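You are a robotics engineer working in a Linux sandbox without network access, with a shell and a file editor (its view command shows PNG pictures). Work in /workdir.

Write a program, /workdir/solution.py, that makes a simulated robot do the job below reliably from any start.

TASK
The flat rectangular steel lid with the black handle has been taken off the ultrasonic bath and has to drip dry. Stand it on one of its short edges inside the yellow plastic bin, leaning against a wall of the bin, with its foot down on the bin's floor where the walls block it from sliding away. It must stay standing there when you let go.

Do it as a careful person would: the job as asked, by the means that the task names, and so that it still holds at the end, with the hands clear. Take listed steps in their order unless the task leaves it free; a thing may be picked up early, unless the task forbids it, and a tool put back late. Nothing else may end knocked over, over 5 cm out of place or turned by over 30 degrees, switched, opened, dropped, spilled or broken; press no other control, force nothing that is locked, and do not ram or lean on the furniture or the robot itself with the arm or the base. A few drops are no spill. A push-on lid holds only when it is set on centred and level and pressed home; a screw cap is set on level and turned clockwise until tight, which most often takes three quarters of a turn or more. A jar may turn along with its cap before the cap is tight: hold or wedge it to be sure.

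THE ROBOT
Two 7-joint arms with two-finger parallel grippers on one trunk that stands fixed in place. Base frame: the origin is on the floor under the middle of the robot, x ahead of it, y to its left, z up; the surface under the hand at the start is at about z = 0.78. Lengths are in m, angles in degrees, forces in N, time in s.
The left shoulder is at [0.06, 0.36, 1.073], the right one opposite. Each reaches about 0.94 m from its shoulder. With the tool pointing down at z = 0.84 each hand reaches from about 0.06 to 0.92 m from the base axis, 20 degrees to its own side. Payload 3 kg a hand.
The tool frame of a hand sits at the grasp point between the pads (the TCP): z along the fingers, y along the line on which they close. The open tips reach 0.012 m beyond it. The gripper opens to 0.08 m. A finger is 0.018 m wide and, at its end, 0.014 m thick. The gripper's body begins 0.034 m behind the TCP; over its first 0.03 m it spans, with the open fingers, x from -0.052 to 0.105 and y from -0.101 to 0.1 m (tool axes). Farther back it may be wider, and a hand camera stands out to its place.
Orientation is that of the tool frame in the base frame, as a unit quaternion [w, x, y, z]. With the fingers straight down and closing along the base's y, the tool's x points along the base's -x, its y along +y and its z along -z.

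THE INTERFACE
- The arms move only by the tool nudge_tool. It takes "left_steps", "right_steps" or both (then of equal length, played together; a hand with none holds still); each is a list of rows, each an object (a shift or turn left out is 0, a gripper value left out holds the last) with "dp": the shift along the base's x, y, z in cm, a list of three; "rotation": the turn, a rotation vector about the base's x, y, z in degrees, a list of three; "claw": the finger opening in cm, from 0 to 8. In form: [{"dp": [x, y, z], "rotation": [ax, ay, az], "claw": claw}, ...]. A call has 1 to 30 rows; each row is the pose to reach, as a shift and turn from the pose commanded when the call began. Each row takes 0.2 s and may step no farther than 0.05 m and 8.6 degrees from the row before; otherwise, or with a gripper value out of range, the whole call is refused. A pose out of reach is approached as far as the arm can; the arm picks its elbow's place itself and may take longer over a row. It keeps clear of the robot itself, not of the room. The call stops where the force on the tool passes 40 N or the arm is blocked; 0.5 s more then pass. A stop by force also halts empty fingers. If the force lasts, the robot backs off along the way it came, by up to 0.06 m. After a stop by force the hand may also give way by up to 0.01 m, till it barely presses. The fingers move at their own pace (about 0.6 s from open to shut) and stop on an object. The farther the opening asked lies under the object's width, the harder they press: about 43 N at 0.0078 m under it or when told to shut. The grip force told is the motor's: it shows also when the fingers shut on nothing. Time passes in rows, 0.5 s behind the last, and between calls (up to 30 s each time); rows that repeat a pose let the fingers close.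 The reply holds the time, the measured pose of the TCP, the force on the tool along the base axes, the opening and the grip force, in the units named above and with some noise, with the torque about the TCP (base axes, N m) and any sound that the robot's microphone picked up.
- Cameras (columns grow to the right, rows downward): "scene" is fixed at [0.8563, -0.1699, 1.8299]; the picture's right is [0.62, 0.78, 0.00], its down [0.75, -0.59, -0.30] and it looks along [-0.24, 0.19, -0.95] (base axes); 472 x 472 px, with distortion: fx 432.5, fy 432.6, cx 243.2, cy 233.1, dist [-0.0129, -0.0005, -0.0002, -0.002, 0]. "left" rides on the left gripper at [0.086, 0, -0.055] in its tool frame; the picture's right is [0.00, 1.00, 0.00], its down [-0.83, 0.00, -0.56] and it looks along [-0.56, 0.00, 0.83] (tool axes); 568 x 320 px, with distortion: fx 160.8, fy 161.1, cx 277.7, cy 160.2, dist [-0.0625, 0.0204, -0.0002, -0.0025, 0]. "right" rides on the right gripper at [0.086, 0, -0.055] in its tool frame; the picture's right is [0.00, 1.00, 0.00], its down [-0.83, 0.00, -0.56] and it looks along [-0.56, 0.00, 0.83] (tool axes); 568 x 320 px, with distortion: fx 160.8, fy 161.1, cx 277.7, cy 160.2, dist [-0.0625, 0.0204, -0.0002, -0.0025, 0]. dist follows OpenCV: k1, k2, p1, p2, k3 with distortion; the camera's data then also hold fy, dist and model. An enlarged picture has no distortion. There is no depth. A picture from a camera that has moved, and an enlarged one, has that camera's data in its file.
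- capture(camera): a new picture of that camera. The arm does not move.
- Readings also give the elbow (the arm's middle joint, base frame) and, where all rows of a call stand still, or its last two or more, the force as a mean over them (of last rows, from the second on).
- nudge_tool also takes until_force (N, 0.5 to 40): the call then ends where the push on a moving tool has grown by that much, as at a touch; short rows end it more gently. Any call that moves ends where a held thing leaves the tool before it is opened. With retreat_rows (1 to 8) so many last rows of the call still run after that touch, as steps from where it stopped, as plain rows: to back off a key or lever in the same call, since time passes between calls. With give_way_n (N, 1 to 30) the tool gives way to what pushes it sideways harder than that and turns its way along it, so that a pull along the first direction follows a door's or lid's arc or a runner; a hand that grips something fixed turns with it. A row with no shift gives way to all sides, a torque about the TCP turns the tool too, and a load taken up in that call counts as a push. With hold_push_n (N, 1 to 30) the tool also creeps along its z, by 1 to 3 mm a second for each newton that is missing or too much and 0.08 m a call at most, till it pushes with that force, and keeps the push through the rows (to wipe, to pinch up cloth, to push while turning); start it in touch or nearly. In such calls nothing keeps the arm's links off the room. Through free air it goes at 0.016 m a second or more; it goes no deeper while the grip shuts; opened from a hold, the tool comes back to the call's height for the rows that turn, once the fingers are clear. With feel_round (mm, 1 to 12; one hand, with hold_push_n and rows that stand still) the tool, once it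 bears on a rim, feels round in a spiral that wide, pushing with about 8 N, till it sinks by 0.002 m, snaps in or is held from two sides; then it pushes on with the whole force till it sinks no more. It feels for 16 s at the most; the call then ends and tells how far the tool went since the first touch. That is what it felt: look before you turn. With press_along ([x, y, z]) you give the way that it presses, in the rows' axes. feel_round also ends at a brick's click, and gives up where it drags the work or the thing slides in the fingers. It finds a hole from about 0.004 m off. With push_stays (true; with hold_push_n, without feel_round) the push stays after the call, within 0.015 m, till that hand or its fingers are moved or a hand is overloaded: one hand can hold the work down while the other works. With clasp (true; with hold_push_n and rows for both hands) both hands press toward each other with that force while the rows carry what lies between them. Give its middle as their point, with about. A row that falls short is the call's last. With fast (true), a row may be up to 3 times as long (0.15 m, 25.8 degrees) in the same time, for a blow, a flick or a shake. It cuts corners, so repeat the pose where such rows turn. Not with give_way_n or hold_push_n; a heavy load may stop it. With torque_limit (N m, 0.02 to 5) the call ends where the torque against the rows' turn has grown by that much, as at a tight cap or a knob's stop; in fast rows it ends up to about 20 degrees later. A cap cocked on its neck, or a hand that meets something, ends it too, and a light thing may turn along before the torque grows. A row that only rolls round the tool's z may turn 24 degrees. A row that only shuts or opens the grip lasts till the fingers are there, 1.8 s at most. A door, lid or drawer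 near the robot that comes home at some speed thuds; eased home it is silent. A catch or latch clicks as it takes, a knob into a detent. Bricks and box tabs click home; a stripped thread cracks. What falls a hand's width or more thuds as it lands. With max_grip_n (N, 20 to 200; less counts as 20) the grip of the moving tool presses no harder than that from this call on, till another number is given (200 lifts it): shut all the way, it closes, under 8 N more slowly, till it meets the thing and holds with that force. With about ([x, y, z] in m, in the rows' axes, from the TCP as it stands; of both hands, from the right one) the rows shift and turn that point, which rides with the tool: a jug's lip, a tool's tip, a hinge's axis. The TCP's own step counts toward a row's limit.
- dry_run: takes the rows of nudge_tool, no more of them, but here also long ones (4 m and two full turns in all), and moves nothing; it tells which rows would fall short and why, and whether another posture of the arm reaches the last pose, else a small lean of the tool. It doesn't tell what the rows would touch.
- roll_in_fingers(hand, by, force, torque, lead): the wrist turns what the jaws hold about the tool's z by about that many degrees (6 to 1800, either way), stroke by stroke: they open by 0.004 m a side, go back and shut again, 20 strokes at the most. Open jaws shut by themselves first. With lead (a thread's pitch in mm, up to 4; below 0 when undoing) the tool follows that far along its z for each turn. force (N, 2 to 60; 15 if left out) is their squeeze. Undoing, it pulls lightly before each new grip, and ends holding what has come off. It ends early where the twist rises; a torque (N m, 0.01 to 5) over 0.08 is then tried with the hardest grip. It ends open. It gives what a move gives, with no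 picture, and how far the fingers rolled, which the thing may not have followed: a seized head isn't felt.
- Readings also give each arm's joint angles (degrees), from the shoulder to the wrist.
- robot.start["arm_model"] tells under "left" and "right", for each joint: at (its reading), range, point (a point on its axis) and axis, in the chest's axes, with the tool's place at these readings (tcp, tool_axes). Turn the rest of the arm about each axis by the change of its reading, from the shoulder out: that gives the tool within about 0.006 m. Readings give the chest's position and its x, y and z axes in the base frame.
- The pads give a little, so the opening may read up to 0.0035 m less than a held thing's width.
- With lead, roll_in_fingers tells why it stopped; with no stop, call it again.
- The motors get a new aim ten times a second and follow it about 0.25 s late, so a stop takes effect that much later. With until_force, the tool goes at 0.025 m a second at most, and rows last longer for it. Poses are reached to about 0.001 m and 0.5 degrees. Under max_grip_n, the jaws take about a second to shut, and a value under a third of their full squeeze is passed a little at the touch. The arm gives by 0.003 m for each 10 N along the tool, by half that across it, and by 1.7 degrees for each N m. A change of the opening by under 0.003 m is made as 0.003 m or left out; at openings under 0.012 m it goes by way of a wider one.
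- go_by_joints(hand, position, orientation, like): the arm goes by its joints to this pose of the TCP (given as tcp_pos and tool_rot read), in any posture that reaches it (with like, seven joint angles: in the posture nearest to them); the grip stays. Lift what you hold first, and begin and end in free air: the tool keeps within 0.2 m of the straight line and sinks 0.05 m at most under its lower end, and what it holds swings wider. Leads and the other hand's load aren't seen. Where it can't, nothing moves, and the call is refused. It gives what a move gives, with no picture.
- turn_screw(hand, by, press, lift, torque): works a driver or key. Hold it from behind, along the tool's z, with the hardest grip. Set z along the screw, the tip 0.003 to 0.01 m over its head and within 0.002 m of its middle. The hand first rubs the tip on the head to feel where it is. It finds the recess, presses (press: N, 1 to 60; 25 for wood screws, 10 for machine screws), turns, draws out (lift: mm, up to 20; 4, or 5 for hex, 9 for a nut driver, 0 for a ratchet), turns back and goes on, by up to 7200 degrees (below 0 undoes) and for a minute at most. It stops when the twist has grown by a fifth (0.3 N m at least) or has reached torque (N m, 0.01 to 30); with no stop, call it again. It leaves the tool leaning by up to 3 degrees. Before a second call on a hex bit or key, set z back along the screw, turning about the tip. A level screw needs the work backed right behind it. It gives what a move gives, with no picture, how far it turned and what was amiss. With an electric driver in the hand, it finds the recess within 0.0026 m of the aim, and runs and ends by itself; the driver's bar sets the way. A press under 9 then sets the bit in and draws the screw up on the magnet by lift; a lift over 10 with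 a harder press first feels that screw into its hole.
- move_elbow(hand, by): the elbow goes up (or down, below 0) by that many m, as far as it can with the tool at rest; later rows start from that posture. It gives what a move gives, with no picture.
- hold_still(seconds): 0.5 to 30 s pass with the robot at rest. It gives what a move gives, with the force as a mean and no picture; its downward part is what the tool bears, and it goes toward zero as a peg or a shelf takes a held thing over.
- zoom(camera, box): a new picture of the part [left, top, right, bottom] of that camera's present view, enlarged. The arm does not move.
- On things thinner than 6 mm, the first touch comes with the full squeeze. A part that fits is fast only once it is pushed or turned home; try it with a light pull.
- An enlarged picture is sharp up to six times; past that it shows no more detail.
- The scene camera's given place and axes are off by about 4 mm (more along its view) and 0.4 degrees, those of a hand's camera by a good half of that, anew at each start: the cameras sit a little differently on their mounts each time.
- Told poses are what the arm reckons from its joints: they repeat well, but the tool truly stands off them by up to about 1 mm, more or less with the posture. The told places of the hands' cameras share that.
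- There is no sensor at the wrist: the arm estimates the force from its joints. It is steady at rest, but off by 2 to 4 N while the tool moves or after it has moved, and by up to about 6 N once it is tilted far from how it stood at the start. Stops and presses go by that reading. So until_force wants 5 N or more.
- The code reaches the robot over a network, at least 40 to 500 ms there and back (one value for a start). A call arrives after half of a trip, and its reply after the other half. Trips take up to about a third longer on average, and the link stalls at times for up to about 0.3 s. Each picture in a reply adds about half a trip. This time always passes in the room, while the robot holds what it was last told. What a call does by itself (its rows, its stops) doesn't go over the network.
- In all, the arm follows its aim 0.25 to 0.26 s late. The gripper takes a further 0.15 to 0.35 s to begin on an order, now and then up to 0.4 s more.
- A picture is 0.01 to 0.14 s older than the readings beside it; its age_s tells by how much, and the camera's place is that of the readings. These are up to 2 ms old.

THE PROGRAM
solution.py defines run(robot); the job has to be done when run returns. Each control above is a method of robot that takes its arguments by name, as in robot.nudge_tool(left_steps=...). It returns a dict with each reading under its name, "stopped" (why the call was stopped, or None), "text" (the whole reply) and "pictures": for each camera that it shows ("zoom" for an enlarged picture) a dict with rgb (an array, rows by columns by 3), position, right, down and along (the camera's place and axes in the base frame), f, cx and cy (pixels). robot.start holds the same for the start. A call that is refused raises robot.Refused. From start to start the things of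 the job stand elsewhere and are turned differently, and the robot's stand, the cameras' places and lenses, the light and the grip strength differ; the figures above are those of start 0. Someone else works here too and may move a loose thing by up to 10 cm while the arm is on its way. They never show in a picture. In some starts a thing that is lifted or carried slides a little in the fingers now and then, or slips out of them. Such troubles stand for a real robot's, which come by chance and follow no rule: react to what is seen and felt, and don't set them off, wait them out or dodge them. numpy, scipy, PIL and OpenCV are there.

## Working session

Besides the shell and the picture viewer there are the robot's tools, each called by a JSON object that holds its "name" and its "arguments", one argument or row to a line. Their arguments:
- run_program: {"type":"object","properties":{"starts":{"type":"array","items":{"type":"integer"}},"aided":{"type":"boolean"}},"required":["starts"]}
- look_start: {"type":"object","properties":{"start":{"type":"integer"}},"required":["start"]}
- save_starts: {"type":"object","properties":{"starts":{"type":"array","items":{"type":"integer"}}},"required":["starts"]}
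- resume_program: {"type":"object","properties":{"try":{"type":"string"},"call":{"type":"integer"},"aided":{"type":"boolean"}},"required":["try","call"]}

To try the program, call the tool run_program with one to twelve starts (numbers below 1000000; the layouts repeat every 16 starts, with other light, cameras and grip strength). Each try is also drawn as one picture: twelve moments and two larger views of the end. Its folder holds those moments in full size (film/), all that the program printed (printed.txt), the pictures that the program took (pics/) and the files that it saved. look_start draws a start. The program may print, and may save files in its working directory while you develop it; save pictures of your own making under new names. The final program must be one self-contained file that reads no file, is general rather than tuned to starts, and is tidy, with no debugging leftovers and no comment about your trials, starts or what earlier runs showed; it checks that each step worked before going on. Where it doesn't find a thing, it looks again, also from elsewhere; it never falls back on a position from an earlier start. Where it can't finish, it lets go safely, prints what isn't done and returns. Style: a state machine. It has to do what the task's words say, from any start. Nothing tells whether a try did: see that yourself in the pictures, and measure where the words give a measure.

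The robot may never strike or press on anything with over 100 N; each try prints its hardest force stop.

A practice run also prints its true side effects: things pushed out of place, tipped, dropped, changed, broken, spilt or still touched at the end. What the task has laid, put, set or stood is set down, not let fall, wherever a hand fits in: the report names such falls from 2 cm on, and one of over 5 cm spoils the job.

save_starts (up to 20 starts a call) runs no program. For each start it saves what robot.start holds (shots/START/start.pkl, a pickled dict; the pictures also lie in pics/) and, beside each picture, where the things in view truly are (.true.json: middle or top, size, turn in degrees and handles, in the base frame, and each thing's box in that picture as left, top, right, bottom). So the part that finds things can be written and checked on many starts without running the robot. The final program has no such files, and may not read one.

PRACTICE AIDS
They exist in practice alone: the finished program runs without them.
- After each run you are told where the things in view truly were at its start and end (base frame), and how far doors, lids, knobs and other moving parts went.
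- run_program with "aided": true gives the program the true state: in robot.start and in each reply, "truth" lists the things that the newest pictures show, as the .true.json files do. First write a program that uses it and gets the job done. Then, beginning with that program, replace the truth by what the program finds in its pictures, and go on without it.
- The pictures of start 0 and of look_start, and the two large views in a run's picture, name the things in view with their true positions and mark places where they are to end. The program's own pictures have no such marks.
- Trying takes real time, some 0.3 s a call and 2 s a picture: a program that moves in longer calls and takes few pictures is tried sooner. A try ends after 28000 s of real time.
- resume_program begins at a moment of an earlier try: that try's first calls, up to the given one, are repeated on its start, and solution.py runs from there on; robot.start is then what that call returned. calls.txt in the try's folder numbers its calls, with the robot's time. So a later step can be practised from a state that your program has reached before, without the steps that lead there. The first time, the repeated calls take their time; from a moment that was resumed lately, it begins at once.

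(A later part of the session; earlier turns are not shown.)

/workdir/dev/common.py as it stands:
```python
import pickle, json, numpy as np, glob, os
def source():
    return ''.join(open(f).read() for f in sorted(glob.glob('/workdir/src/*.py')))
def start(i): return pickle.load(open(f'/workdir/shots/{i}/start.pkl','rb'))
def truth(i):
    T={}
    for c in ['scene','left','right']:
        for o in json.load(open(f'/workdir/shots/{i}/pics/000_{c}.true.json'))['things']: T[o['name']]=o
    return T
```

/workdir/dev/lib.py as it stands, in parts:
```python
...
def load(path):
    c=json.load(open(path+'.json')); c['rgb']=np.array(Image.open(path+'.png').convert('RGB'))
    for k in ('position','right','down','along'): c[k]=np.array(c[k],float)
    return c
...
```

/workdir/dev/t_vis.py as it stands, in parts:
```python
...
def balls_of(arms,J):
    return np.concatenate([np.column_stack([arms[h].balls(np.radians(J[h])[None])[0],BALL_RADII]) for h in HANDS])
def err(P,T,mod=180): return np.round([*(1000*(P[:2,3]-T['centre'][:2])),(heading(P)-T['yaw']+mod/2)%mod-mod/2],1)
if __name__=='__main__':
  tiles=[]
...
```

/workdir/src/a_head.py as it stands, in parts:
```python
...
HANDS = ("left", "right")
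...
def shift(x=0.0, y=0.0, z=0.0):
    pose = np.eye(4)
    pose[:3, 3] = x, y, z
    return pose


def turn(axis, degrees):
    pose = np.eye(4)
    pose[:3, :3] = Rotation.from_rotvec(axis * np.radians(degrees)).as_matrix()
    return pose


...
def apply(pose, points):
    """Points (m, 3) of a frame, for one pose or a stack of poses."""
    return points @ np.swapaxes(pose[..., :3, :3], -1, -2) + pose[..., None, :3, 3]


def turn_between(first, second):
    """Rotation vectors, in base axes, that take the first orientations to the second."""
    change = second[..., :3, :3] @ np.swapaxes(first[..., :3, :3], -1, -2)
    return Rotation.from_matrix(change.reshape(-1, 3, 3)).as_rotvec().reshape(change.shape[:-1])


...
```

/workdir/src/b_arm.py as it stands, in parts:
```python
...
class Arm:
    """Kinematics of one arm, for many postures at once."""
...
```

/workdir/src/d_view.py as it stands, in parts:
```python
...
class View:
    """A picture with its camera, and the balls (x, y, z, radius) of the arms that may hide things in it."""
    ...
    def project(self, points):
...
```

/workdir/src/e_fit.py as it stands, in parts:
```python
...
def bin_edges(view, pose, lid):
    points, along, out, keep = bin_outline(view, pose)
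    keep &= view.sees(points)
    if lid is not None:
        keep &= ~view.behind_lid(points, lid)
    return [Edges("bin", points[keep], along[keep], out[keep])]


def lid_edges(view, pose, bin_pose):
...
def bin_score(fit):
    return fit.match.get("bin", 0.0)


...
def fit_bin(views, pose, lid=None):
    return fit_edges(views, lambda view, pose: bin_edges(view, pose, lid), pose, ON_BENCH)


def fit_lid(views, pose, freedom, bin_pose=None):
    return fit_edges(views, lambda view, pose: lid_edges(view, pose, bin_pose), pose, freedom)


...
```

View /workdir/start0/pics/000_scene.png

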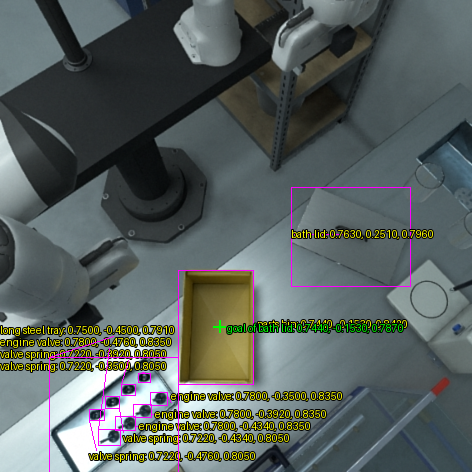

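```bash
cd /workdir && cat > dev/t_log.py <<'E'
import sys,time; sys.path.insert(0,'/workdir/dev')
from t_vis import *
R={}
for d in sorted(glob.glob('runs/010_*')+['runs/006_start11']):
    i=int(d.split('start')[1])%16; s=start(i); arms={h:Arm(s,h) for h in HANDS}
    log=pickle.load(open(glob.glob(d+'/**/log.pkl',recursive=True)[0],'rb'))
    for e in log:
        T=e['T']; L=T['bath lid']; Bn=T['parts bin']
        b=shift(*Bn['centre'][:2],0.78)@turn(Z,Bn['yaw'])
        v=View(e['pic'],balls_of(arms,e['joints']))
        flat=e['belief'] is None
        lid=shift(*L['centre'][:2],0.783)@turn(Z,L['yaw']) if flat else e['belief']
        f=fit_bin([v],b,lid); l=fit_lid([v],lid,ON_BENCH if flat else ANYWHERE,b)
        k=e['tag']+' '+e['cam']
        R.setdefault(k+' bin',[]).append([*err(f.pose,Bn,360),bin_score(f)*10])
        c=apply(l.pose,np.array([[0,0,.0125]]))[0]-L['centre']
        R.setdefault(k+' lid',[]).append([*(1000*c),*np.degrees(turn_between(lid,l.pose)@lid[:3,:3]),10*l.match.get('handle',0),10*l.match.get('plate',0)])
for k,v in R.items(): print(k,len(v),np.mean(v,0),np.std(v,0))
E
python3 dev/t_log.py
```

```text
park scene bin 9 [ 3.1  1.1 -0.1  7.9] [4.4 4.8 0.2 0.6]
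park scene lid 9 [ 2.1 -0.2 -0.5  0.  -0.   0.1  8.2  7.9] [4.4 4.9 0.  0.  0.  0.7 0.3 0.4]
park left bin 9 [-3.1  0.7 -0.3  7.7] [3.8 6.5 0.7 0.9]
park left lid 9 [-6.2  0.9 -0.5 -0.   0.   0.1  6.9  7.7] [2.9 4.3 0.  0.  0.  0.5 0.6 0.5]
park right bin 9 [-2.2 -4.1 -0.9  7.3] [2.2 1.3 1.7 0.5]
park right lid 9 [-4.1 -4.1 -0.5  0.  -0.   0.5  6.4  5.8] [3.2 3.8 0.  0.  0.  0.9 0.5 1.3]
pre scene bin 9 [ 3.1  1.1 -0.1  8. ] [4.3 4.9 0.2 0.6]
pre scene lid 9 [ 2.8  2.1 -0.5 -0.  -0.  -0.4  4.8  7.1] [5.2 4.5 0.  0.  0.  0.8 2.8 0.5]
pre left bin 9 [0.3 1.7 1.1 3.8] [3.5 5.4 0.9 1.6]
pre left lid 9 [-4.1  2.2 -0.5  0.  -0.   0.1  7.2  6.4] [10.3  5.3  0.   0.   0.   1.   1.   1. ]
gripped left bin 9 [-0.2 -1.2  0.7  2.2] [5.1 7.1 2.5 2. ]
gripped left lid 9 [ 24.4 -11.2   0.5   0.8   0.2  -0.3   3.9   6.9] [24.6 34.   5.6  2.5  1.7  1.4  0.8  0.8]
meet scene bin 6 [ 4.7  2.7 -0.2  8.1] [4.1 4.9 0.3 0.3]
meet scene lid 6 [ -0.3   1.8 -11.3  -3.3  -2.3   1.3   4.9   7.8] [3.  4.5 7.6 2.5 2.5 1.4 1.8 0.4]
meet left bin 6 [0.1 0.4 0.2 0.9] [0.1 0.8 0.4 2. ]
meet left lid 6 [  2.9 -11.1   6.1   0.1   0.    0.4   5.2   7.8] [ 8.3 14.3  7.7  0.4  0.4  0.5  1.5  0.5]
meet right bin 6 [-2.6 -3.8 -0.7  7. ] [2.8 1.5 1.9 0.4]
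meet right lid 6 [ 0.7 -2.1  0.  -1.1 -0.6 -6.   4.4  7.2] [5.2 7.6 4.5 2.  0.9 5.2 2.  0.4]
come scene bin 6 [4.  2.2 0.3 7.9] [4.9 4.8 1.1 0.5]
come scene lid 6 [  0.3   2.6 -10.7  -3.3  -0.8   0.8   4.8   7.8] [2.6 5.1 4.7 2.7 3.1 1.7 1.8 0.4]
come left bin 6 [0.  0.4 0.2 0.9] [0.  0.9 0.5 2. ]
come left lid 6 [  3.5 -15.2   9.    0.5   0.1  -0.1   4.8   7.5] [ 7.6 11.5  6.6  0.5  0.7  0.5  1.5  0.4]
come right bin 6 [-2.3  1.1 -0.4  6.7] [3.1 2.7 1.1 0.9]
come right lid 6 [ 0.1  5.8 -4.   0.4  0.1 -5.2  5.5  7.4] [2.4 8.9 6.9 1.2 0.5 5.2 1.1 0.6]
held scene bin 6 [3.9 2.6 0.3 7.9] [5.2 4.8 1.2 0.6]
held scene lid 6 [ 1.3  2.6 -7.5 -0.1 -0.   0.7  7.3  8.6] [3.7 5.5 4.6 0.5 1.1 0.5 0.5 0.2]
held left bin 6 [-5.3 -0.9  0.3  6.9] [3.6 5.4 2.1 1.3]
held left lid 6 [-1.5 -2.1 -3.3  0.6 -0.1  1.   6.5  8.1] [3.3 1.4 4.2 0.6 0.8 0.4 0.4 0.4]
held right bin 6 [-1.4  2.4 -0.1  7.1] [1.8 1.7 0.6 0.9]
held right lid 6 [-0.6  6.9 -4.4 -1.1 -1.6  1.   5.   7.1] [7.9 7.6 2.2 2.2 1.6 4.3 2.9 0.7]
over scene bin 6 [3.8 1.8 0.  7.7] [5.5 5.3 0.2 0.6]
over scene lid 6 [ 1.7  2.2 -5.9 -0.8  1.3  0.7  7.6  8.5] [3.3 1.8 5.8 1.5 4.3 0.4 0.5 0.2]
over left bin 6 [-3.4  1.3  0.4  7.8] [3.4 4.6 1.  0.5]
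over left lid 6 [-0.9 -5.2 -4.5  1.   0.7  1.1  6.1  8. ] [7.7 8.7 7.2 0.7 0.9 1.3 2.8 0.3]
over right bin 6 [-3.2 -1.9 -0.8  6.9] [2.2 1.9 0.7 0.5]
over right lid 6 [11.6  4.9 -7.8  0.1 -0.4  0.2  5.3  7.8] [18.4  3.   6.3  3.   1.7  7.1  2.1  0.7]
low scene bin 6 [3.9 2.  0.  7.8] [5.4 5.2 0.3 0.5]
low scene lid 6 [ 2.6  2.1 -4.8 -0.   0.7  0.2  7.7  8.6] [3.4 2.1 4.5 0.6 3.7 0.7 0.7 0.3]
rest scene bin 6 [5.  3.  0.1 7.4] [3.9 5.4 0.3 0.7]
rest scene lid 6 [ 2.6  1.  -4.9  0.3 -1.5  0.2  7.8  8.3] [3.4 3.5 4.6 0.7 2.8 0.8 0.4 0.3]
end scene bin 6 [ 4.7  2.9 -0.1  7.6] [3.8 5.4 0.3 0.7]
end scene lid 6 [ 2.3  1.1 -6.5  0.2 -0.6 -0.1  7.7  8.6] [3.4 3.1 5.4 0.7 3.  0.6 0.4 0.2]
end left bin 6 [-3.2  1.   0.8  7.8] [3.  4.9 0.8 0.6]
end left lid 6 [-0.3 -6.7 -5.4  0.6 -1.3 -1.3  5.2  7.4] [ 7.2 10.   6.6  1.8  3.5  1.7  2.4  0.6]
end right bin 6 [-3.4 -2.3 -0.5  6.9] [2.1 2.9 0.9 0.9]
end right lid 6 [-5.   1.8  0.4  1.8 -1.  -4.5  4.7  6.8] [3.3 6.9 3.7 2.3 2.4 5.6 3.3 0.8]
lost scene bin 3 [-0.1 -1.8  0.   7.5] [2.1 2.6 0.1 0.8]
lost scene lid 3 [-0.1 -2.9 -0.5 -0.  -0.  -0.   4.5  7.5] [3.5 1.5 0.  0.  0.  0.1 3.4 0.3]
lost left bin 3 [ 5.6 -0.2  3.3  4.7] [5.  4.5 4.6 0.8]
lost left lid 3 [-2.  -1.8 -0.5 -0.   0.   0.9  6.5  6.8] [4.  3.3 0.  0.  0.  0.5 0.8 0.6]
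lost right bin 3 [-0.4 -5.4 -1.6  7.9] [3.  0.9 1.2 0.1]
lost right lid 3 [-3.  -6.7 -0.5  0.   0.   0.7  6.9  5.5] [1.3 5.1 0.  0.  0.  0.3 0.6 1.4]
```

```bash
cd /workdir && cat > dev/draw.py <<'E'
import sys,time; sys.path.insert(0,'/workdir/dev')
from t_vis import *
def overlay(pic,v,items,k=2,label=''):
    im=cv2.resize(np.ascontiguousarray(pic['rgb']),None,fx=k,fy=k,interpolation=cv2.INTER_CUBIC)
    for edges,col in items:
        for e in edges:
            for p in v.project(e.points): cv2.circle(im,tuple(int(round(((c+.5)*k-.5)*16)) for c in p),20,col,-1,cv2.LINE_AA,4)
    cv2.putText(im,label,(4,16),0,.5,(255,255,0),1)
    return im
def sheet(tiles,n,name='z'):
    h=max(t.shape[0] for t in tiles); w=max(t.shape[1] for t in tiles)
    tiles=[np.pad(t,((0,h-t.shape[0]),(0,w-t.shape[1]),(0,0))) for t in tiles]
    while len(tiles)%n: tiles.append(tiles[0]*0)
    Image.fromarray(np.vstack([np.hstack(tiles[k:k+n]) for k in range(0,len(tiles),n)])).save(f'/workdir/pics/{name}.png')
if __name__=='__main__':
  tiles=[]
  for a in sys.argv[1:]:
    n,tag,cam=a.split(':'); d=glob.glob(f'runs/01*_start{n}')[0]
    s=start(int(n)%16); arms={h:Arm(s,h) for h in HANDS}
    for e in pickle.load(open(glob.glob(d+'/**/log.pkl',recursive=True)[0],'rb')):
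        if (e['tag'],e['cam'])!=(tag,cam): continue
        T=e['T']; L=T['bath lid']; Bn=T['parts bin']
        b=shift(*Bn['centre'][:2],0.78)@turn(Z,Bn['yaw'])
        v=View(e['pic'],balls_of(arms,e['joints'])); flat=e['belief'] is None
        lid=shift(*L['centre'][:2],0.783)@turn(Z,L['yaw']) if flat else e['belief']
        l=fit_lid([v],lid,ON_BENCH if flat else ANYWHERE,b)
        tiles.append(overlay(e['pic'],v,[(lid_edges(v,lid,b)+bin_edges(v,b,lid),(0,255,0)),(lid_edges(v,l.pose,b),(255,0,0))],label=a,k=1.5))
  sheet(tiles,2)
E
python3 dev/draw.py 17:pre:left 17:gripped:left 17:meet:left 17:come:right 17:held:right 17:over:right
```

```text
(no output)
```

View /workdir/pics/z.png

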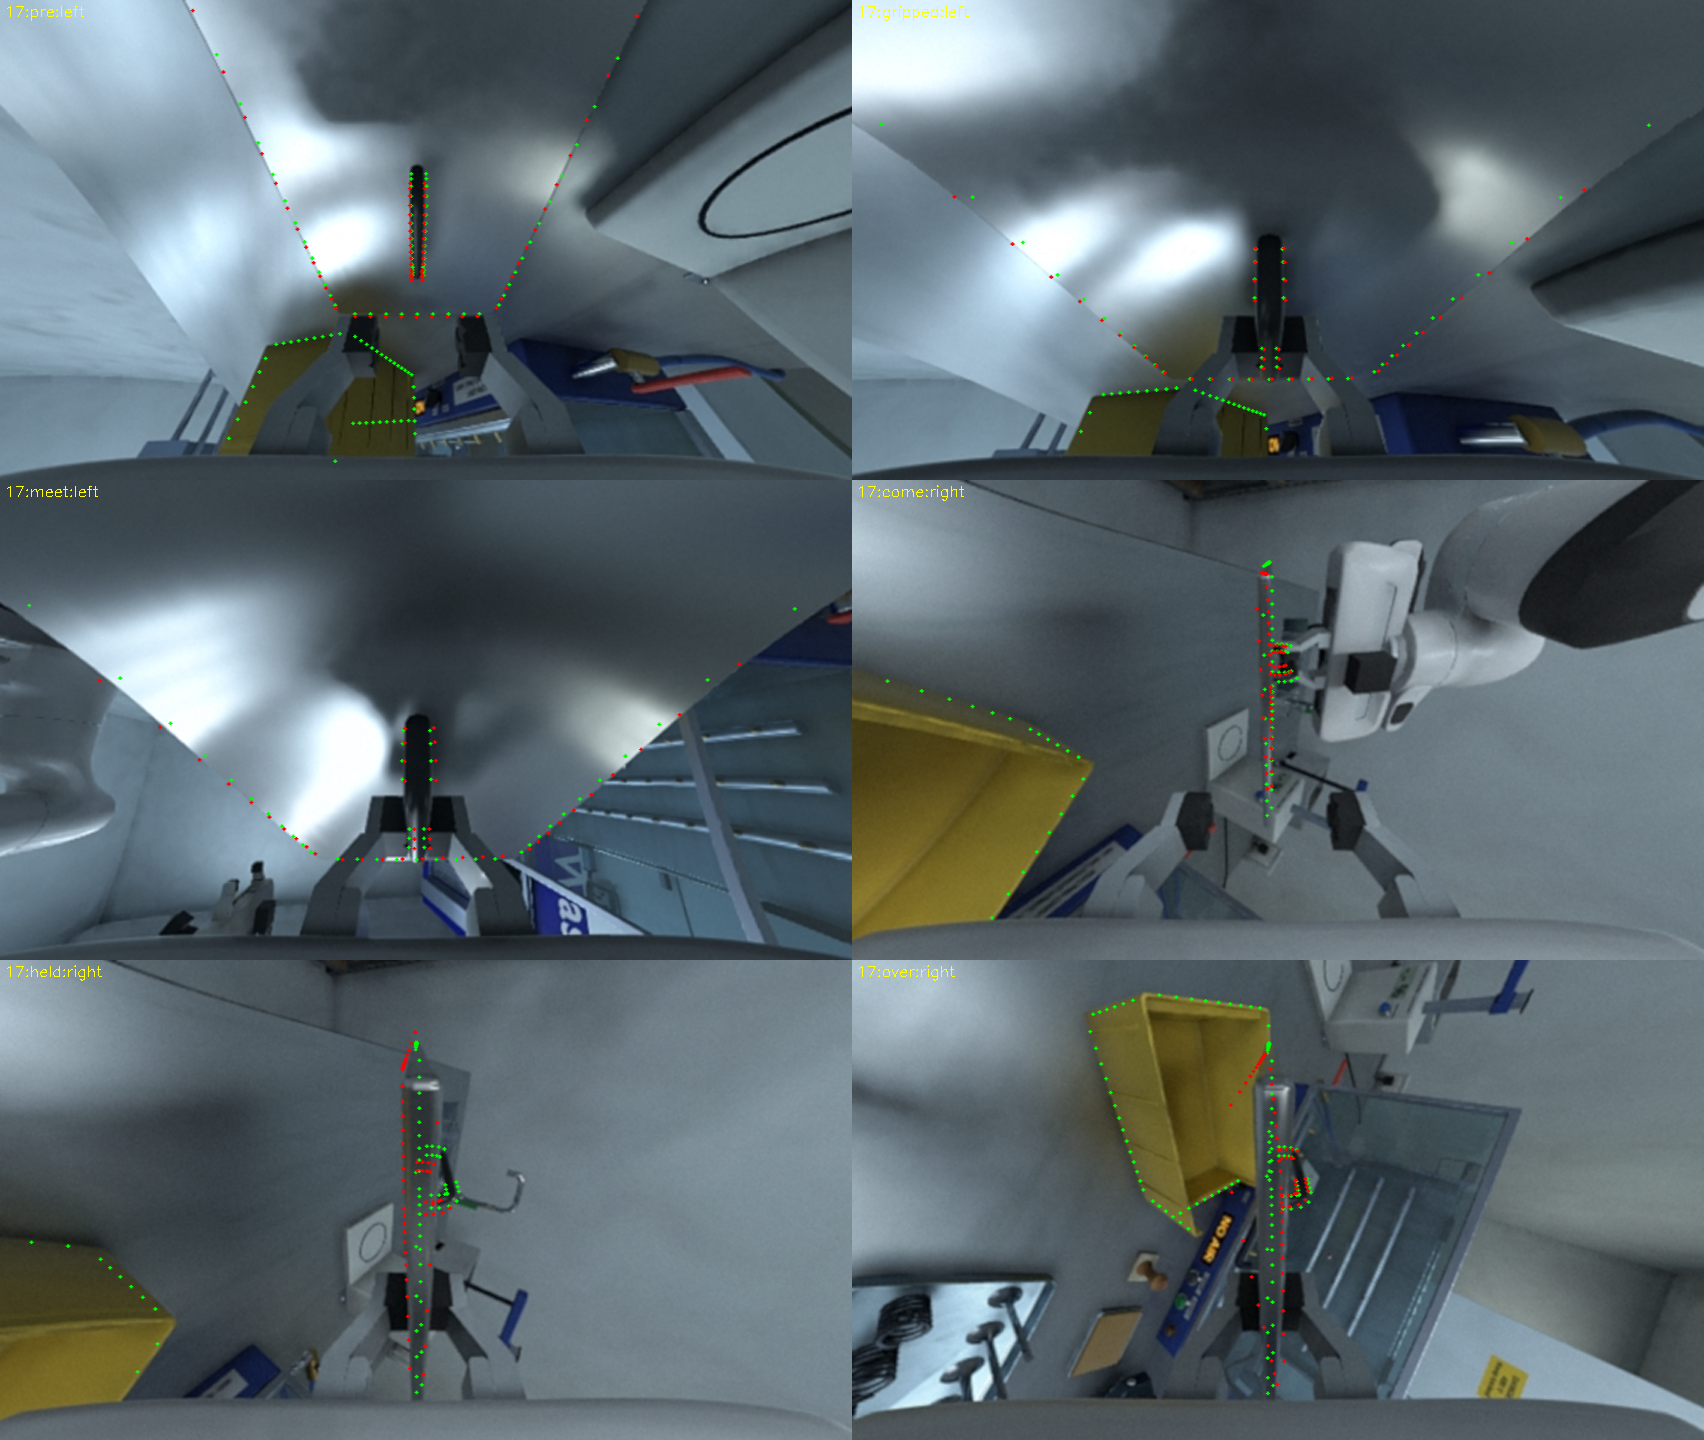

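```bash
cd /workdir && ls runs/*/pics | grep -i zoom | head; for f in $(ls runs/*/pics/*zoom*.json | head -3); do echo $f; cat $f | head -c 700; echo; python3 -c "
from PIL import Image; print(Image.open('${f%.json}.png').size)"; done; grep -h zoom runs/00[2-5]*/calls.txt | head -4; cat start0/pics/000_scene.json | head -c 600; ls runs/010_start16 runs/010_start16/pics | head -30
```

```text
002_zoom.json
002_zoom.png
002_zoom.json
002_zoom.png
004_zoom.json
004_zoom.png
007_zoom.json
007_zoom.png
010_zoom.json
010_zoom.png
runs/002_start4/pics/002_zoom.json
{"position": [0.9671, 0.1317, 1.8233], "right": [-0.33, 0.944, 0.0], "down": [0.8658, 0.3027, -0.3984], "along": [-0.3761, -0.1315, -0.9172], "f": 1610.8, "cx": 516.0, "cy": -59.6, "age_s": 0.043}
(472, 472)
runs/003_start4/pics/002_zoom.json
{"position": [0.9671, 0.1317, 1.8233], "right": [-0.33, 0.944, 0.0], "down": [0.8658, 0.3027, -0.3984], "along": [-0.3761, -0.1315, -0.9172], "f": 1610.8, "cx": 516.0, "cy": -59.6, "age_s": 0.043}
(472, 472)
runs/003_start4/pics/004_zoom.json
{"position": [0.9671, 0.1317, 1.8233], "right": [-0.33, 0.944, 0.0], "down": [0.8658, 0.3027, -0.3984], "along": [-0.3761, -0.1315, -0.9172], "f": 1600.3, "cx": -71.2, "cy": -164.8, "age_s": 0.046}
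(472, 472)
2 0.6 s zoom
2 0.6 s zoom
4 1.2 s zoom
7 4.1 s zoom
{"position": [0.8563, -0.1699, 1.8299], "right": [0.6218, 0.7832, 0.0], "down": [0.7467, -0.5928, -0.3017], "along": [-0.2363, 0.1876, -0.9534], "f": 432.5, "cx": 243.2, "cy": 233.1, "fy": 432.6, "dist": [-0.0129, -0.0005, -0.0002, -0.002, 0], "model": "radial", "age_s": 0.024}runs/010_start16:
calls.txt
film
film.png
log.pkl
out.txt
pics
printed.txt
solution.py

runs/010_start16/pics:
000_left.json
000_left.png
000_right.json
000_right.png
000_scene.json
000_scene.png
002_scene.json
002_scene.png
003_left.json
003_left.png
004_right.json
004_right.png
007_scene.json
007_scene.png
008_left.json
008_left.png
011_left.json
011_left.png
015_scene.json
```

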